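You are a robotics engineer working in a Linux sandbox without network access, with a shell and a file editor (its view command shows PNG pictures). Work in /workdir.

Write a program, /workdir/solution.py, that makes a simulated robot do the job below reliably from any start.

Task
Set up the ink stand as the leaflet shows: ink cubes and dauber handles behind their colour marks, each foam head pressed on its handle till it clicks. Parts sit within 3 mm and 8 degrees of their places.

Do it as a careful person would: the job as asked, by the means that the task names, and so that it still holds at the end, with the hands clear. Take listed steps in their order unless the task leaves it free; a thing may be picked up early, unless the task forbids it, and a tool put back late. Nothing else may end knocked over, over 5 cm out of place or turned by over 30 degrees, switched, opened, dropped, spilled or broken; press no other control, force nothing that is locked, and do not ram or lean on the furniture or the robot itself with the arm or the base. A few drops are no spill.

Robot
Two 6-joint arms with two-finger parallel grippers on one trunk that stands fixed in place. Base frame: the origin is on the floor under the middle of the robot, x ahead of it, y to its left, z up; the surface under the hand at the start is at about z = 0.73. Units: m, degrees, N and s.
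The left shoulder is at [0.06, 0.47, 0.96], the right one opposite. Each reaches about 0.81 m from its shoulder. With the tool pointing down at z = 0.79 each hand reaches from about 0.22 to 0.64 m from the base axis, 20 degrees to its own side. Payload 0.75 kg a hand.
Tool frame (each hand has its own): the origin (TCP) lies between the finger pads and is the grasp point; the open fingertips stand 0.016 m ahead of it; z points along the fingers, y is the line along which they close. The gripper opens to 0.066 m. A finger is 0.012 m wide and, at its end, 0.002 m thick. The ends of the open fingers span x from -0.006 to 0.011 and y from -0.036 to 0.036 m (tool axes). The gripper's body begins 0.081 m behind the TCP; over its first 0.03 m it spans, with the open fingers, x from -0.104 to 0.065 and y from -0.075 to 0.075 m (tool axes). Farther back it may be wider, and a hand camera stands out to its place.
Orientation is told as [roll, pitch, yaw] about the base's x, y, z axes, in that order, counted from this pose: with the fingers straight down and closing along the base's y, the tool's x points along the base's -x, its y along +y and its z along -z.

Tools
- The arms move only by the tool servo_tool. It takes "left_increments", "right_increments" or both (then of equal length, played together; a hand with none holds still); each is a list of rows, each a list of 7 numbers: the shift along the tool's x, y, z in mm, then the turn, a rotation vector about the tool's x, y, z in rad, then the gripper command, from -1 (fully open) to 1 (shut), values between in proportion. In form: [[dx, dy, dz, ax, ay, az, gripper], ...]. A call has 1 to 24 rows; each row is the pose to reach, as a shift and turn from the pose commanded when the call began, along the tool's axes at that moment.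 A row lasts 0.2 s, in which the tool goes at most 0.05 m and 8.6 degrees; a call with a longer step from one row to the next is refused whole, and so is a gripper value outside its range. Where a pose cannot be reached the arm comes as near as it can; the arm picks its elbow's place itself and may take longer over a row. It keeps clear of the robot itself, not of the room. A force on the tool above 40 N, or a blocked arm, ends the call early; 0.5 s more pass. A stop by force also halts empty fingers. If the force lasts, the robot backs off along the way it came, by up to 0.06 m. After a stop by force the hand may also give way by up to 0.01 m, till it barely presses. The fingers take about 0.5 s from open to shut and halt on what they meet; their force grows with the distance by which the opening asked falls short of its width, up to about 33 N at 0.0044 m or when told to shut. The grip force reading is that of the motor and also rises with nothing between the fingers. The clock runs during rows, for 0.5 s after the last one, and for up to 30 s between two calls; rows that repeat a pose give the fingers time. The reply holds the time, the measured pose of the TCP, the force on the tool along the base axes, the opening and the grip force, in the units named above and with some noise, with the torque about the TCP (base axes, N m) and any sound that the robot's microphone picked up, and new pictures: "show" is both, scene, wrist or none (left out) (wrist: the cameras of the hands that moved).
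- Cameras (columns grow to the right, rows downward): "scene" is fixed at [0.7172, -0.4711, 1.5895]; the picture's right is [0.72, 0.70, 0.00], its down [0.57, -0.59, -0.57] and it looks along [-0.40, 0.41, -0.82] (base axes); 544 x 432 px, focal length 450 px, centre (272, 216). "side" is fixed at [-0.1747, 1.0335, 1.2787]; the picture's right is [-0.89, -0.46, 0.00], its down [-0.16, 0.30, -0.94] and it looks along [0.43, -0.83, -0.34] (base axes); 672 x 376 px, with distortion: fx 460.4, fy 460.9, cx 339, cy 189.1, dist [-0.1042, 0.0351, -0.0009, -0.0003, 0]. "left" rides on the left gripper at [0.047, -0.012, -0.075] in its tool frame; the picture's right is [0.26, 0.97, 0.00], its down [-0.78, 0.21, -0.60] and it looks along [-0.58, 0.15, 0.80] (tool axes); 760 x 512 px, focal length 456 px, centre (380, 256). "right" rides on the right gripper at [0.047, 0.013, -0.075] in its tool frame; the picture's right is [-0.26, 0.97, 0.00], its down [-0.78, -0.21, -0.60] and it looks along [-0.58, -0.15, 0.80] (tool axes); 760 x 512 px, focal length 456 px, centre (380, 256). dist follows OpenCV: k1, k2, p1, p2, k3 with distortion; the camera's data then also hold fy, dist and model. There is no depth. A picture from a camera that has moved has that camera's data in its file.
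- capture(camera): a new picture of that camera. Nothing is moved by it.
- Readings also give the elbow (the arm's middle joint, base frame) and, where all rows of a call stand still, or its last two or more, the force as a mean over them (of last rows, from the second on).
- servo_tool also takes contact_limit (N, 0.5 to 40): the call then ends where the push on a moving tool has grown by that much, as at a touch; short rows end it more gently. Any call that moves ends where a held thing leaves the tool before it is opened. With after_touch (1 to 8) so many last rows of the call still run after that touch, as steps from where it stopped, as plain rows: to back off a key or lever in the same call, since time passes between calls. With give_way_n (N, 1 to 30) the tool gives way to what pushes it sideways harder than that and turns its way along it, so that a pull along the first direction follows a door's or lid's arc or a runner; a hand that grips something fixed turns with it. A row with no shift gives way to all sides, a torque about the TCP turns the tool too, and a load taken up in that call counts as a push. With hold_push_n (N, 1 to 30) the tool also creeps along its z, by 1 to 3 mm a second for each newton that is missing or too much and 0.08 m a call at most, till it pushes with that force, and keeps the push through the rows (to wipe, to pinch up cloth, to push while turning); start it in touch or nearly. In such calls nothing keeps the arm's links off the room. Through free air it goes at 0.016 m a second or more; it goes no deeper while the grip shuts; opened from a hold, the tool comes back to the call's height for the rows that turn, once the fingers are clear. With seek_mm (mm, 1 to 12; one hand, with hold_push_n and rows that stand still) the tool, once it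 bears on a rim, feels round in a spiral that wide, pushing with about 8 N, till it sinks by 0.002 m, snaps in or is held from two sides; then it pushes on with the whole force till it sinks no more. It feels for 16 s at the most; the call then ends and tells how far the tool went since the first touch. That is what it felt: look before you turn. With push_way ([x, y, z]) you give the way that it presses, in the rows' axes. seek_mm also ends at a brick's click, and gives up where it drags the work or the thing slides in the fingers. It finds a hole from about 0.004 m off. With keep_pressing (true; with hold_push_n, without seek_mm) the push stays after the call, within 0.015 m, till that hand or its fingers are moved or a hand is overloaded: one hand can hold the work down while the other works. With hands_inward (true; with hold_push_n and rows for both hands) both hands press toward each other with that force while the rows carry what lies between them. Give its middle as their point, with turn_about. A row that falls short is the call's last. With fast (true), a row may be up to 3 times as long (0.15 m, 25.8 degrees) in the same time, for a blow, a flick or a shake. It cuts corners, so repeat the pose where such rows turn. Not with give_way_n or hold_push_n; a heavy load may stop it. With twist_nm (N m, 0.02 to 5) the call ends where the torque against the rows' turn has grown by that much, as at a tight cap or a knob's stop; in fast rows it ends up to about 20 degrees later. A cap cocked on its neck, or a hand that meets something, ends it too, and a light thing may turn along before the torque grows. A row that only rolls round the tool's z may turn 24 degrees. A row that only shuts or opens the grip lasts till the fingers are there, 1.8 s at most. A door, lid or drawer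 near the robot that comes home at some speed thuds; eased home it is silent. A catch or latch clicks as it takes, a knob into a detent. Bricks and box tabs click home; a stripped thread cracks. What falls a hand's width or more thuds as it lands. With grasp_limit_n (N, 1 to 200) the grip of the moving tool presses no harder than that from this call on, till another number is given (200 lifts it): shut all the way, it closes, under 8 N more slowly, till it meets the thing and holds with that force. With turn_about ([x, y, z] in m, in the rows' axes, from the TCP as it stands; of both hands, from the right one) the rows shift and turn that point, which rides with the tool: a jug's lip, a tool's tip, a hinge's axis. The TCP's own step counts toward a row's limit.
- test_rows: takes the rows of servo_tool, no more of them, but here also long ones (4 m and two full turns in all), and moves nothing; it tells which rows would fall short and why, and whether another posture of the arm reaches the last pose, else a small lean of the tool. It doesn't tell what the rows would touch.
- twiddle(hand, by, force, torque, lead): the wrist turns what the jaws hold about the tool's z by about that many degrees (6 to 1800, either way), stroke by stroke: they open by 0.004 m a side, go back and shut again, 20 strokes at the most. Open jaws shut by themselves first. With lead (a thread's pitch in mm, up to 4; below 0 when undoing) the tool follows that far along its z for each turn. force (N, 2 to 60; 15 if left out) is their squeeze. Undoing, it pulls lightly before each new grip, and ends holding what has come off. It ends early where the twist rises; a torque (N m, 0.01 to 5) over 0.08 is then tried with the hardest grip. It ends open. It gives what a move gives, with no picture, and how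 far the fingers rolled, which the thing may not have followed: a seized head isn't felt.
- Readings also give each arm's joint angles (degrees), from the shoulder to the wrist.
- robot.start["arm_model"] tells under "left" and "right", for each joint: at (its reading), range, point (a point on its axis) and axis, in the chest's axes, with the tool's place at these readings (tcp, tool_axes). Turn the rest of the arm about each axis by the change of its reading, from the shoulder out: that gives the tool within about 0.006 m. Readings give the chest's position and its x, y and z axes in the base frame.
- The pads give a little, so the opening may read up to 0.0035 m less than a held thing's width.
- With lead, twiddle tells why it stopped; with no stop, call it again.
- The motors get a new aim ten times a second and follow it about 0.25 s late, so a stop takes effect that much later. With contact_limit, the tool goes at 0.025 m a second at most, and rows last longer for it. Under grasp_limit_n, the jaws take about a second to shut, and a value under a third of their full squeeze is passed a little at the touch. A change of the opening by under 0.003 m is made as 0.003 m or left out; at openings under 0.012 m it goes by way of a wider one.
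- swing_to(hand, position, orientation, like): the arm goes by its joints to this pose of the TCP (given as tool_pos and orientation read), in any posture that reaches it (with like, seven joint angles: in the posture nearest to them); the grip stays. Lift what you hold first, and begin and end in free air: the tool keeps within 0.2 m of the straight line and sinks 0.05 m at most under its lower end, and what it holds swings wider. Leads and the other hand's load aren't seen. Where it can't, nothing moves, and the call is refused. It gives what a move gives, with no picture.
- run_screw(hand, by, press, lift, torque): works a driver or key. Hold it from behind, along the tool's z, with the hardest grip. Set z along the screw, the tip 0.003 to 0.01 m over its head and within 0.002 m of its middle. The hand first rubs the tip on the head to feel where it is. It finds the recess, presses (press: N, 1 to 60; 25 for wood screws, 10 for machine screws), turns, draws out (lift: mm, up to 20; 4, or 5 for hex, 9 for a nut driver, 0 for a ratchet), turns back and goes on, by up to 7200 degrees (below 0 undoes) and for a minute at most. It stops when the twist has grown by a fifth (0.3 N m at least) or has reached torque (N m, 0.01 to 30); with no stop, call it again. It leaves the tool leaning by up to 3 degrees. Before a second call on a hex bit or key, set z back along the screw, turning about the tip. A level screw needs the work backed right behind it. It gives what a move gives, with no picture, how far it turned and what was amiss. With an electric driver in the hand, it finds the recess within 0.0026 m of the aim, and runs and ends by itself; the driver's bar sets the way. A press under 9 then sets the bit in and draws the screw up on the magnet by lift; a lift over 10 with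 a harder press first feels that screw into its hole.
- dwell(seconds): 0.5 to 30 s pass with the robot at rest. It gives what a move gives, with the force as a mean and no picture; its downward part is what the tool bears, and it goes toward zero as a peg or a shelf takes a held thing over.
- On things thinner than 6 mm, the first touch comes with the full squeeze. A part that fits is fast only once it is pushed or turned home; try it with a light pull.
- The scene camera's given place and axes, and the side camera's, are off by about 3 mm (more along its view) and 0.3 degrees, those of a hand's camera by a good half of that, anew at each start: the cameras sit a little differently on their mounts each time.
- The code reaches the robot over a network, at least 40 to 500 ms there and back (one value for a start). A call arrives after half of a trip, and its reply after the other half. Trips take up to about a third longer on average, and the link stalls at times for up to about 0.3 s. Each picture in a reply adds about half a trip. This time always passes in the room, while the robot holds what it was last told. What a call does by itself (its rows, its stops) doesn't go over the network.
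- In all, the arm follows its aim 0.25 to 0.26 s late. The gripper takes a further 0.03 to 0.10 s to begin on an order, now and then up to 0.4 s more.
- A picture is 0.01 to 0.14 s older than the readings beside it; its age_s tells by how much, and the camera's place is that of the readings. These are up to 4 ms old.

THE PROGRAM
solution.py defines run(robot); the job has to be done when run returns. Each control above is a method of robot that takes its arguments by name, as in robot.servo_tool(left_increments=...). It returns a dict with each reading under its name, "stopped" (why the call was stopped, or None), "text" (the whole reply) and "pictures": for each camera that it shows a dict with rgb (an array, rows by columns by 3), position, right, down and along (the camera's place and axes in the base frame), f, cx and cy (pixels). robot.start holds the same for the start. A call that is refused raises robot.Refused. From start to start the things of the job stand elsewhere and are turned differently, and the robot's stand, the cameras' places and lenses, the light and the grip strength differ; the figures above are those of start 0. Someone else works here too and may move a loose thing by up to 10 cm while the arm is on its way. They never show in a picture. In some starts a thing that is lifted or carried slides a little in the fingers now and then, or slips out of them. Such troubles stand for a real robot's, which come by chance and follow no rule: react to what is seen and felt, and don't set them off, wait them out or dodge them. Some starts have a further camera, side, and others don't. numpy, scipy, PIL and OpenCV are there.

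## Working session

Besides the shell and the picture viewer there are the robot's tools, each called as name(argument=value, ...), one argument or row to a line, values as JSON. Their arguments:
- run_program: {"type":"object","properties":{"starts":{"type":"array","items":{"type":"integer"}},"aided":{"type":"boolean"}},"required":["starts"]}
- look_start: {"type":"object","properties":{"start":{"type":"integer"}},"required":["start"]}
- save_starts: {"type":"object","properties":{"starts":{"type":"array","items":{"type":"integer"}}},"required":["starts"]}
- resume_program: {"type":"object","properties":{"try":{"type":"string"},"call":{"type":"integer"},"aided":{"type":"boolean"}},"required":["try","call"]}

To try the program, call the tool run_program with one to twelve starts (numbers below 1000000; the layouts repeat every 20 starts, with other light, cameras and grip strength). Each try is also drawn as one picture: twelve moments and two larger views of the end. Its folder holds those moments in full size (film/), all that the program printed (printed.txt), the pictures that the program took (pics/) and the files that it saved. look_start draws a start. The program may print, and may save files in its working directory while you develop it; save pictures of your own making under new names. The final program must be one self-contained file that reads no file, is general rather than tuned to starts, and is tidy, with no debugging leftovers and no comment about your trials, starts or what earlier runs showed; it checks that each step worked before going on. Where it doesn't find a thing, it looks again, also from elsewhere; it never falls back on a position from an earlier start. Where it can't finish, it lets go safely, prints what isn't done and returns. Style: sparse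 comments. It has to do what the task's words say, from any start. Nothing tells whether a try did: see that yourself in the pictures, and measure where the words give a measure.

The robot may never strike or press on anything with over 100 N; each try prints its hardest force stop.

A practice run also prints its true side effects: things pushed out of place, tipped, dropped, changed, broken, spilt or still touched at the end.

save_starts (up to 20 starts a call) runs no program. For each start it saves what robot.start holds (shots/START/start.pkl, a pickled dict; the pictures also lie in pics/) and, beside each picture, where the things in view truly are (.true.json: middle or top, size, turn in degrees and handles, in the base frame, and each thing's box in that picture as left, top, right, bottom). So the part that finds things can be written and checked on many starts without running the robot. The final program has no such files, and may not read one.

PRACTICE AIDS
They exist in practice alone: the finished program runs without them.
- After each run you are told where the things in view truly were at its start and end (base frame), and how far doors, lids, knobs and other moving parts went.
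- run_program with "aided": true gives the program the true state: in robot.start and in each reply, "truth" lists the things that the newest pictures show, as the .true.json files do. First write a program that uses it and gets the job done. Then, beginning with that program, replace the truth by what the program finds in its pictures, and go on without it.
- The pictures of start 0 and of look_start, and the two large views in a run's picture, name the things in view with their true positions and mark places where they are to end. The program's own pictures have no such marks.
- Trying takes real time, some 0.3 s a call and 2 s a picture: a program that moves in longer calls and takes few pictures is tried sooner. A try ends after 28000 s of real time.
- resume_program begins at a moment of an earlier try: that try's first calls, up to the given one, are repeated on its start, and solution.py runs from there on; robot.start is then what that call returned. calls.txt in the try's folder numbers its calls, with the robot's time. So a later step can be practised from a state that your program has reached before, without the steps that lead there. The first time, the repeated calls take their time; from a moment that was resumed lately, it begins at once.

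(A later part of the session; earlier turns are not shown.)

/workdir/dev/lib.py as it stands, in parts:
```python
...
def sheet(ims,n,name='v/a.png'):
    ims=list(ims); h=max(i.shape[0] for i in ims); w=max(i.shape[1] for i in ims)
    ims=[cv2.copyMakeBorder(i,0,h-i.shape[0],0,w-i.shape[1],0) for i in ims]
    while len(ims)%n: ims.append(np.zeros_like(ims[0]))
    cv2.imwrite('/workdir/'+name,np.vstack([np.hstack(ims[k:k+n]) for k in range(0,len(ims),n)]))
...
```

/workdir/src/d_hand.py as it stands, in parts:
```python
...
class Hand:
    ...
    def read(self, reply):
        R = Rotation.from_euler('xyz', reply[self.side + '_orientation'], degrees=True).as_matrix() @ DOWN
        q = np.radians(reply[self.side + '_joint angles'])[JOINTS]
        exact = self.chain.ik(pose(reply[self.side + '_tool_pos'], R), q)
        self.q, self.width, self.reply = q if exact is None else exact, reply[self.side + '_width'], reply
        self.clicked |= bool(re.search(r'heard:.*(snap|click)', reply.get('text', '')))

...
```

View /workdir/runs/019_start21/film.png

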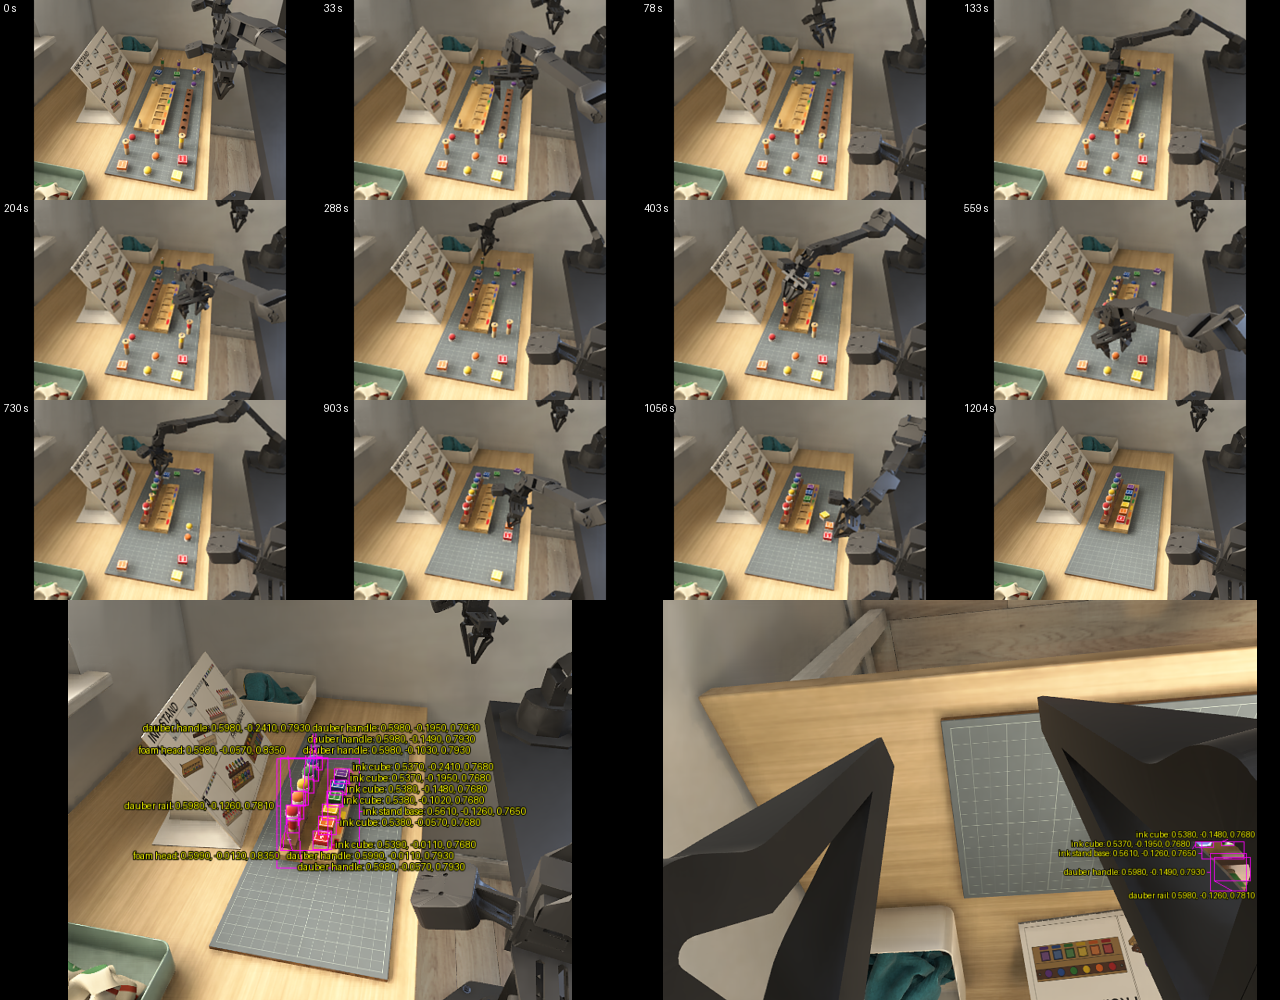

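```bash
cd /workdir; grep -vE 'settle|way ' runs/019_start27/trace.txt | cut -c1-150 | head -90
```

```text
  28   60 missing [('handle', 1)]
  30   68 missing [('handle', 1)]
  33   72 survey base:590,-20 rail:455,-20 red cube:439,256 yellow handle:453,189 blue cube:641,-295 red handle:543,188 purple handle:539,-359 green c
  33   72 checkpoint 33
  33   73 effort 60.7
  33   73   drag 25.0 135.0 26.5 2.4
  33   74   drag 25.0 180.0 24.8 2.1
  33   74   drag 25.0 225.0 26.5 False
  33   74   drag 25.0 270.0 45.5 False
  33   74 PLAN base right hand 2.14 tilt 0.0 [ 46.  -26.3  38.4] 28.4 to [565.2 -19.7  -0. ]
  37   81   base 0.77 [ 0.2 -0.   0. ] [ 0.1  0.2 -0.1] True
  41   86 shut 0.0122 31.0
  42   95 dragged [  6.2 -52.5   0.2] [ 0.4 -0.4 -1.5]
  45   98   base 0.58 [ 0.  -0.1 -0. ] [ 0.1  0.2 -0.5] True
  45   99 PLAN rail right hand 3.7 tilt 26.0 [-77.8   0.   21.7] 56.0 to [607.4 -73.5  36. ]
  48  103   base 0.58 [-0.  -0.2  0.2] [-0.   0.  -0.1] True
  48  103 target rail 0.91 310 [-0.1 -0.3 -0. ] True
  52  109 shut 0.0313 31.0
  54  115   base 0.72 [0.  0.1 0.1] [ 0.   0.1 -0. ] True
  54  115 load rail 0.9 301 [-0.4  0.8  0.1] [-0.  -0.2  0.1] [-63.6   0.8  47.5]
  61  127   lower [0. 0.] [-0.5 -0.6 15.3] [-24. -11.   3.]
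  62  128   lower [0. 0.] [ 1.2  0.3 15.7] [-9. -3. -4.]
  63  129   lower [-1.5 -0.1] [ 1.3  0.3 15.8] [26. 11. -3.]
  64  131   lower [-1.2 -0.9] [ 0.8  0.2 15.5] [29. 13. -3.]
  65  133   lower [-0.3  0.5] [ 1.3  0.6 16.1] [-21.  -9.   4.]
  66  135   lower [-2.5 -0.8] [-0.9 -0.  15.8] [20.  8. -4.]
  67  137   lower [ 2.1 -0.8] [ 2.2  1.7 16. ] [-26.  -9.   4.]
  68  140   lower [-2.5  0. ] [ 0.2  1.  15.3] [30. 12. -3.]
  69  142   lower [-1.2 -2.9] [ 0.2  1.  15.7] [27. 12. -3.]
  70  144   lower [ 2.1 -0.2] [ 2.3  2.3 16.1] [-24. -10.   5.]
  71  147   base 0.66 [-0.2  0.1  0. ] [ 0.  0. -0.] True
  71  147 load rail 0.26 301 [-0.2 -0.8 -0. ] [0.5 0.  0.2] [-63.8   0.   47.5]
  71  147 load rail 0.29 304 [-0.8 -0.5  1. ] [-0.6 -0.1  1. ] [-64.4   0.2  48.5]
  71  147 load rail 0.89 296 [ 3.7 -0.1  5. ] [-0.1  4.8  0.2] [-60.4   0.7  52.8]
  71  147 in? [ 2.3  1.3 10.1] [-4.2  0.  -0.2] False
  73  151   base 0.74 [ 0.2 -0.2  0.1] [0.  0.1 0. ] True
  73  151 load rail 0.89 304 [-0.  -0.   0.2] [-0.  0.  0.] [-60.5   0.7  53. ]
  77  157   lower [0. 0.] [ 1.7  0.5 17.8] [-14.  -6.   2.]
  78  159   lower [0. 0.] [ 1.6  0.5 17.7] [-9. -3.  3.]
  79  162   lower [-1.8 -0.3] [ 1.   0.5 17.6] [29. 11. -5.]
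  80  164   lower [-1.  -1.1] [ 1.   0.5 17.9] [-14.  -4.   4.]
  81  166   lower [-0.5  0.2] [ 2.   0.7 18. ] [-23.  -9.   4.]
  82  169   lower [-3.2 -0.9] [ 1.   0.8 17.7] [17.  7. -4.]
  83  171   lower [ 0.3 -1.6] [ 1.5  1.6 17.8] [-24.  -9.   4.]
  84  173   lower [-2.   0.2] [ 0.4  1.2 17.4] [28. 10. -4.]
  85  175   lower [-1.4 -3. ] [-0.2  1.1 17.7] [25. 11. -4.]
  86  177   lower [ 2.5 -0.3] [ 4.6  1.9 18.2] [-23.  -9.   6.]
  87  179   base 0.67 [0.  0.1 0. ] [ 0.   0.1 -0. ] True
  87  180 load rail 0.49 306 [0.3 0.1 1.2] [-0.8  0.5  0.6] [-60.2   0.6  54.2]
  87  180 load rail 0.89 306 [ 1.1 -0.   1.1] [-0.   1.2  0.1] [-59.5   0.6  54.2]
  87  180 in? [ 4.2  1.5 16.4] [-0.5 -0.1 -0.3] False
  89  183   base 0.72 [-0.1 -0.2  0.2] [0.  0.1 0. ] True
  89  183 load rail 0.89 306 [-0.  -0.   0.1] [ 0.  0. -0.] [-59.5   0.6  54.3]
  92  188   lower [0. 0.] [-0.2  0.2 17.1] [-16.  -8.   3.]
  93  190   lower [0. 0.] [ 1.   0.3 17.4] [-15.  -6.   4.]
  94  192   lower [-1.2 -0.1] [ 0.5  0.1 17.1] [21.  7. -0.]
  95  194   lower [-0.5 -0.7] [ 1.3  0.2 17.7] [8. 3. 4.]
  96  197   lower [-0.7  0.5] [ 1.4  0.2 17.7] [-8. -4.  5.]
  97  199   lower [-2.6 -0.5] [-0.3  0.4 17.2] [28. 11. -6.]
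  98  201   lower [ 1.5 -1.2] [ 1.4  1.  17.3] [-23.  -9.   5.]
  99  203   lower [-1.9  0.7] [ 2.1  1.  17. ] [26.  9. -5.]
 100  205   lower [-3.  -2.9] [-1.4  0.2 16.9] [24.  9. -4.]
 101  207   lower [3.6 0.7] [ 5.   2.4 17.3] [-23.  -8.   6.]
 102  209   base 0.68 [0.1 0.2 0.1] [ 0.   0.1 -0. ] True
 102  210 load rail 0.35 307 [-0.  -0.3  0.8] [-0.6  0.1  0.8] [-59.6   0.2  55.1]
 102  210 load rail 0.39 309 [ 0.1 -0.2  1.8] [-0.7  0.7  0.8] [-59.5   0.3  56.2]
 102  210 load rail 0.9 308 [ 1.9 -0.2  2. ] [-0.   2.1  0.2] [-57.9   0.4  56.4]
 102  210 in? [ 5.3  2.  14.4] [-1.6 -0.1 -0.5] False
 104  214   base 0.71 [-0.  -0.4  0.3] [0.  0.1 0.1] True
 104  214 load rail 0.88 307 [0.  0.  0.1] [ 0.1  0.  -0.1] [-57.9   0.4  56.5]
 107  218   lower [0. 0.] [ 1.  -0.1 17.6] [-7. -4.  5.]
 108  220   lower [0. 0.] [ 1.  -0.1 17.7] [-6. -4.  4.]
 109  222   lower [-1.3  0.3] [ 1.4  0.3 17.1] [26.  9. -6.]
 110  224   lower [-1.3 -0.9] [ 1.3  0.3 17.7] [ 5.  1. -1.]
 111  226   lower [-0.7  0.4] [ 1.5  0.2 17.6] [-5. -2.  3.]
 112  228   lower [-2.7 -0.4] [ 1.8  0.3 17.5] [27.  9. -4.]
 113  229   lower [-0.5 -1.1] [ 0.   0.5 17.5] [-22.  -8.   5.]
 114  231   lower [-0.5  1.3] [ 3.   1.7 17.6] [-23.  -9.   4.]
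 115  234   lower [-3.  -3.5] [-1.2 -0.7 16.8] [26. 10. -4.]
 116  236   lower [3.4 1.5] [ 5.3  3.1 17. ] [-23.  -9.   5.]
 117  238   base 0.7 [0.1 0.3 0.1] [ 0.  0. -0.] True
 117  238 load rail 0.33 309 [-0.4 -0.6  0.2] [ 0.2 -0.2  0.4] [-58.2  -0.2  56.7]
 117  238 load rail 0.35 310 [-0.2 -0.2  1.6] [-0.6  0.4  0.8] [-58.1   0.1  58.1]
 117  239 load rail 0.9 312 [ 2.8 -0.   2.8] [ 0.1  3.  -0.1] [-55.4   0.4  59.5]
 117  239 in? [ 5.5  2.5 12.8] [-2.5 -0.1 -0.4] False
 119  243   base 0.71 [-0.1 -0.6  0.4] [0.  0.1 0. ] True
 119  243 load rail 0.88 312 [0.  0.  0.1] [ 0.  0. -0.] [-55.4   0.4  59.6]
 123  249   lower [0. 0.] [ 2.5 -0.1 17.6] [-18.  -6.   6.]
 124  251   lower [0. 0.] [ 2.6 -0.1 17.5] [-22.  -7.   3.]
 125  253   lower [-2.2  0.3] [ 0.3  0.3 17.5] [21.  6. -5.]
```

```bash
cd /workdir && awk '$1>=133' runs/019_start27/trace.txt | grep -vE 'settle|way |lower' | cut -c1-130 | head -24; for r in 26 21 23; do echo == $r; grep -B3 -A9 TROUBLE runs/019_start$r/trace.txt | grep -vE 'settle|way |lower' | cut -c1-130; done
```

```text
 133  269   base 0.72 [0.1 0.4 0.2] [0. 0. 0.] True
 133  269 load rail 0.34 313 [-0.5 -0.1  0.9] [-0.4 -0.1  0.6] [-55.9   0.2  60.5]
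 133  269 load rail 0.88 312 [1.7 0.1 1.7] [-0.1  1.7 -0. ] [-53.8   0.5  61.4]
 133  269 in? [ 3.3  2.2 15. ] [-1.1 -0.1 -0.1] False
 134  272 TROUBLE the rail does not go in
 137  278   base 0.16 [-0.3  0.2  0. ] [-0. -0. -0.] True
 139  284   base 0.47 [-0.1  0.2 -0.2] [-0.  0. -0.] True
 141  292   base 0.38 [ 0.1  0.3 -0.1] [-0.  -0.1 -0. ] True
 143  300   base 0.15 [-0.1  0.1 -0. ] [ 0. -0. -0.] True
 145  309   base 0.54 [ 0.   0.3 -0.2] [-0. -0. -0.] True
 147  320   base 0.26 [-0.1 -0.  -0.3] [ 0.   0.1 -0. ] True
 149  330   base 0.28 [-0.1  0.1  0.1] [0. 0. 0.] True
 151  340   base 0.19 [-0.2 -0.2 -0.2] [-0.  0.  0.] True
 151  345 TROUBLE the base was not found
 154  354   base 0.14 [-0.3 -0.3  0. ] [-0. -0.  0.] True
 156  358   base 0.15 [-0.3  0.1 -0. ] [-0. -0.  0.] True
 158  364   base 0.54 [ 0.   0.1 -0.2] [ 0. -0.  0.] True
 160  373   base 0.28 [-0.1 -0.1 -0.3] [0.  0.1 0. ] True
 162  380   base 0.13 [-0.1 -0.2 -0.1] [-0. -0.  0.] True
 164  391   base 0.45 [-0.1 -0.1 -0.2] [ 0.  0. -0.] True
 166  409   base 0.58 [-0.  -0.1 -0.2] [ 0.  0. -0.] True
 168  421   base 0.2 [-0.3 -0.  -0.1] [-0.   0.   0.1] True
 168  426 TROUBLE the base was not found
 171  436   base 0.15 [-0.4 -0.1  0.1] [-0.  0.  0.] True
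== 26
  79  147 load red handle 0.73 82 [ 0.8 -0.1 -0.5] [ 0.2  0.7 -0. ] [ 2.5 -0.   6.6]
  79  147 in? [-0.1 -0.2  0.4] [-0.   0.6  0.1] False
  82  152 seated red handle 0.64 98 [ 1.3 -0.4  2.9] [-0.7 -2.7 -0. ] None
  82  152 TROUBLE the red handle is not seen in its place
  86  156   base 0.84 [-0.1  0.1  0. ] [-0.  -0.1  0. ] True
  88  158   base 0.78 [-0.  -0.1 -0.1] [-0. -0. -0.] True
  88  158 seated red handle 0.84 149 [ 0.8 -0.3  0.5] [-0.3 -0.3 -0. ] (28, 1.46)
  88  158 checkpoint 88
  88  159 PLAN orange handle left hand 0.66 tilt 15.0 [ 0.6  0.  71.4] 48.0 to [506.2  49.2  18. ]
  91  162 target orange handle 0.8 143 [-0.2 -0.2 -0. ] True
--
 107  190 in? [-0.   0.4 -0.3] [1.2 0.5 0. ] False
 110  196   base 0.77 [0.3 0.1 0.2] [-0.   0.1  0. ] True
 110  196 seated orange handle 0.66 103 [ 1.6 -0.7  2.7] [-3.  -2.1  0. ] None
 110  196 TROUBLE the orange handle is not seen in its place
 114  200   base 0.84 [-0.  -0.2  0. ] [ 0.  -0.1  0.1] True
 116  202   base 0.86 [-0.2  0.2  0.3] [-0.   0.  -0.1] True
 116  202 seated orange handle 0.83 68 [0.8 0.6 0.3] [ 0.1  0.  -0. ] (60, 1.49)
 116  202 checkpoint 116
 116  202 PLAN yellow handle left hand 1.43 tilt 21.0 [-0.2  0.  71.4] 48.0 to [506.    3.5  18. ]
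 119  205   base 0.71 [ 0.2 -0.1 -0. ] [-0.   0.1  0. ] True
== 21
 165  347 target purple handle 0.79 144 [-0.   0.1  0. ] True
 165  347   doubt blue cube 0.16 150 [-1.   0.7]
 165  347 TROUBLE something has been moved
 171  354   base 0.74 [ 0.   0.  -0.1] [-0.  -0.1  0.1] True
 171  354 seated blue cube 0.23 166 [-1.5  0.2 -0.2] [-0.6 -0.6 -0.1] (63, 0.54)
 171  355 checkpoint 171
 171  355 PLAN red handle right hand 3.9 tilt 38.0 [-2.3  0.  71.1] 48.0 to [627.9   9.   18. ]
 174  359   base 0.74 [ 0.3 -0.1  0. ] [-0.  0. -0.] True
 174  359 target red handle 0.83 116 [-0.1  0.1  0. ] True
--
 568 1138 seated green head 0.77 155 [ 0.6 -0.1  0.1] [ 0.8 -0.1 -0. ] (147, 0.46)
 568 1138 seated green handle 0.67 173 [2.2 0.5 0.2] [ 1.2 -2.4 -0. ] (132, 0.54)
 568 1138 seated blue cube 0.89 655 [ 0.2 -0.1  0.1] [ 0.2 -0.5  0.2] (246, 0.57)
 568 1138 TROUBLE not everything is seen in its place
 572 1144   base 0.8 [-0.1 -0.1 -0. ] [ 0. -0. -0.] True
 574 1147   base 0.74 [ 0.3  0.2 -0.1] [-0. -0.  0.] True
 574 1148 seated red head 0.58 90 [ 1.5  0.1 -0.7] [-0.5 -0.   0. ] (26, 1.13)
== 23
 165  302 in? [0.6 1.1 0.1] [-0.2  0.3  0.2] False
 168  306   base 0.78 [ 0. -0. -0.] [ 0.  -0.1  0. ] True
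 168  307 seated blue handle 0.64 100 [1.5 1.4 2.7] [ 2. -2. -0.] None
 168  307 TROUBLE the blue handle is not seen in its place
 172  310   base 0.72 [-0.1  0.1  0. ] [ 0.  -0.2 -0. ] True
 174  313   base 0.77 [ 0.3 -0.1 -0.2] [ 0.  -0.2 -0. ] True
 174  313 seated blue handle 0.81 107 [0.8 1.  0.1] [0.1 0.  0. ] (250, 0.72)
 174  313 checkpoint 174
 174  314 PLAN purple handle right hand 0.82 tilt 15.0 [ 0.6  0.  71.4] 48.0 to [361.9  86.7  18. ]
 177  317 target purple handle 0.84 137 [-0.1  0.  -0. ] True
--
 336  639 target red cube 0.11 166 [3.6 2.3 0. ] True
 336  639 target red cube 0.17 194 [-12.7 -11.5   0. ] True
 336  639 TROUBLE the red cube is not where it was
 343  651   base 0.75 [-0.   0.3  0. ] [-0.  -0.1 -0.2] True
 343  651 seated red cube 0.0 0 [0. 0. 0.] [0. 0. 0.] None
 343  651 checkpoint 343
 343  657 PLAN orange cube left hand 1.51 tilt 0.0 [ 2.5  0.  27. ] 54.0 to [279.6 -33.3   0. ]
 346  666 target orange cube 0.78 188 [ 0. -0. -0.] True
```

```bash
cd /workdir && grep -E 'survey' runs/019_start21/trace.txt runs/019_start23/trace.txt | cut -c1-520; grep -E 'PLAN' runs/019_start21/trace.txt | cut -c1-110; awk '$1==568' runs/019_start21/trace.txt | cut -c1-110; python - <<'E'
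exec(open('/workdir/dev/lib.py').read())
sheet([cv2.imread(f'/workdir/runs/{r}/o{k:04d}.jpg') for r,k in (('019_start21',165),('019_start21',171),('019_start23',336),('019_start23',343))],2)
E
```

```text
runs/019_start21/trace.txt:  30   71 survey base:610,-100 rail:475,-100 red handle:563,108 yellow handle:473,109 orange handle:660,176 red cube:459,176 green cube:559,-378 blue handle:466,-372 yellow cube:469,241 purple handle:559,-439 purple cube:454,-439 blue cube:661,-375 purple head:462,-307 orange cube:655,240 blue head:564,-294 yellow head:568,239 orange head:555,176 red head:662,107 green head:671,-311 green handle:652,-442
runs/019_start23/trace.txt:  30   65 survey base:408,-25 rail:295,-20 green cube:379,-298 orange handle:480,256 blue cube:481,-295 purple cube:288,-359 red cube:279,256 orange cube:475,319 yellow handle:293,189 red handle:383,188 blue handle:286,-292 yellow cube:289,321 orange head:374,256 purple head:282,-227 red head:481,187 blue head:380,-228 yellow head:388,319 green handle:472,-362 green head:473,-229 purple handle:379,-359
  30   73 PLAN base right hand 0.52 tilt 0.0 [  0.  -23.3  36.9] 28.4 to [585.3 -99.7  -0. ]
  42  102 PLAN rail right hand 1.99 tilt 15.0 [-50.6   0.   20.8] 56.0 to [ 627.4 -106.    36. ]
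  66  157 PLAN red handle left hand 0.29 tilt 8.0 [ 1.5  0.  71.3] 48.0 to [452.2  33.2   0. ]
  82  196 PLAN orange handle left hand 1.18 tilt 21.0 [-0.2  0.  71.4] 48.0 to [505.6  62.8   0. ]
  99  224 PLAN yellow handle right hand 2.19 tilt 26.0 [-0.8  0.  71.4] 48.0 to [627.7 -83.2  18. ]
 122  265 PLAN green handle right hand 0.93 tilt 15.0 [ 0.6  0.  71.4] 48.0 to [ 627.3 -129.2   18. ]
 141  303 PLAN blue handle right hand 0.64 tilt 8.0 [ 1.5  0.  71.3] 48.0 to [ 627.2 -175.2   18. ]
 162  343 PLAN purple handle right hand 0.25 tilt 8.0 [ 1.5  0.  71.3] 48.0 to [ 626.8 -221.    18. ]
 171  355 PLAN red handle right hand 3.9 tilt 38.0 [-2.3  0.  71.1] 48.0 to [627.9   9.   18. ]
 190  389 PLAN orange handle right hand 3.69 tilt 34.0 [-1.8  0.  71.2] 48.0 to [628.1 -37.1  18. ]
 211  430 PLAN purple handle right hand 0.25 tilt 8.0 [ 1.5  0.  71.3] 48.0 to [ 627.2 -221.    18. ]
 230  466 PLAN red head left hand 4.84 tilt 38.0 [-5.1  0.  21.9] 50.8 to [628.2   9.1  84. ]
 253  527 PLAN orange head left hand 0.01 tilt 0.0 [ 2.5  0.  18.5] 50.8 to [452.2  62.8   0. ]
 269  561 PLAN yellow head left hand 0.27 tilt 8.0 [ 0.9  0.  19.9] 50.8 to [452.2   3.6   0. ]
 286  588 PLAN green head right hand 1.17 tilt 15.0 [-0.6  0.  20.8] 50.8 to [ 627.7 -128.9   84. ]
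 308  637 PLAN blue head right hand 1.18 tilt 15.0 [-0.6  0.  20.8] 50.8 to [ 627.5 -174.9   84. ]
 331  693 PLAN purple head right hand 0.51 tilt 8.0 [ 0.9  0.  19.9] 50.8 to [ 627. -221.   84.]
 352  739 PLAN orange head right hand 2.81 tilt 26.0 [-2.8  0.  21.7] 50.8 to [627.9 -37.   84. ]
 371  778 PLAN yellow head right hand 2.23 tilt 21.0 [-1.8  0.  21.4] 50.8 to [627.7 -83.   84. ]
 396  829 PLAN red cube left hand 0.15 tilt 0.0 [ 2.5  0.  27. ] 54.0 to [452.2  62.8   0. ]
 413  856 PLAN orange cube left hand 0.74 tilt 15.0 [-0.2  0.  29.3] 54.0 to [452.2   3.6   0. ]
 427  882 PLAN yellow cube left hand 2.95 tilt 26.0 [-2.1  0.  30.2] 54.0 to [478.9 -55.7   0. ]
 442  909 PLAN green cube right hand 1.34 tilt 0.0 [ 2.5  0.  27. ] 54.0 to [ 568.  -129.4   18. ]
 462  947 PLAN blue cube right hand 1.29 tilt 0.0 [ 2.5  0.  27. ] 54.0 to [ 567.1 -175.    18. ]
 479  980 PLAN purple cube right hand 1.44 tilt 0.0 [ 2.5  0.  27. ] 54.0 to [ 567.  -220.9   18. ]
 500 1016 PLAN red cube right hand 4.61 tilt 30.0 [-2.8  0.  30.4] 54.0 to [567.6   9.3  18. ]
 521 1056 PLAN orange cube right hand 3.16 tilt 21.0 [-1.2  0.  29.9] 54.0 to [568.2 -36.   18. ]
 541 1089 PLAN yellow cube right hand 2.45 tilt 8.0 [ 1.1  0.  28.4] 54.0 to [568.  -82.7  18. ]
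 568 1137   base 0.7 [ 0.1 -0.  -0.3] [-0.  0. -0.] True
 568 1137 seated rail 0.68 905 [ 0.2 -0.3  0.1] [-0.1 -0.1 -0.1] None
 568 1137 seated red handle 0.76 104 [1.9 0.4 0.2] [ 1.6 -1.3 -0. ] (30, 1.25)
 568 1137 seated yellow handle 0.72 159 [ 0.4  0.5 -0.3] [ 0.  -0.1  0. ] (80, 1.49)
 568 1137 seated orange handle 0.76 105 [ 0.   0.3 -0. ] [-0.   0.2  0. ] (58, 1.34)
 568 1137 seated red cube 0.82 387 [ 1.  -0.1 -0.3] [-0.3 -0.5 -0.2] (40, 0.85)
 568 1138 seated green cube 0.82 655 [0.5 0.5 0. ] [ 0.3 -0.2 -0.3] (139, 0.46)
 568 1138 seated blue handle 0.73 143 [ 1.6 -1.1  0.2] [-1.7 -1.3 -0. ] (254, 0.63)
 568 1138 seated yellow cube 0.79 597 [ 0.7  0.6 -0.1] [-0.4 -0.4 -0.1] (73, 0.9)
 568 1138 seated purple handle 0.74 143 [ 1.3 -1.   0. ] [-1.4 -1.   0. ] (318, 0.67)
 568 1138 seated purple cube 0.87 668 [0.5 0.3 0.2] [ 0.3 -0.2 -0. ] (316, 0.57)
 568 1138 seated purple head 0.82 221 [0.4 0.  0.4] [0.3 0.5 0. ] (312, 0.44)
 568 1138 seated orange cube 0.72 534 [ 0.4 -0.6 -0.1] [-0.2 -1.6  0. ] (55, 1.06)
 568 1138 seated blue head 0.82 137 [0.8 0.4 0.2] [ 1.1  0.1 -0. ] (252, 0.48)
 568 1138 seated yellow head 0.77 223 [0.1 0.4 0.4] [ 0.2 -0.2 -0. ] (80, 0.96)
 568 1138 seated orange head 0.72 151 [-0.1  0.2  0.5] [-0.3 -0.3  0. ] (54, 0.97)
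 568 1138 seated red head 0.72 16 [ 0.7 -0.5  0. ] [0.  0.1 0. ] None
 568 1138 seated green head 0.77 155 [ 0.6 -0.1  0.1] [ 0.8 -0.1 -0. ] (147, 0.46)
 568 1138 seated green handle 0.67 173 [2.2 0.5 0.2] [ 1.2 -2.4 -0. ] (132, 0.54)
 568 1138 seated blue cube 0.89 655 [ 0.2 -0.1  0.1] [ 0.2 -0.5  0.2] (246, 0.57)
 568 1138 TROUBLE not everything is seen in its place
```

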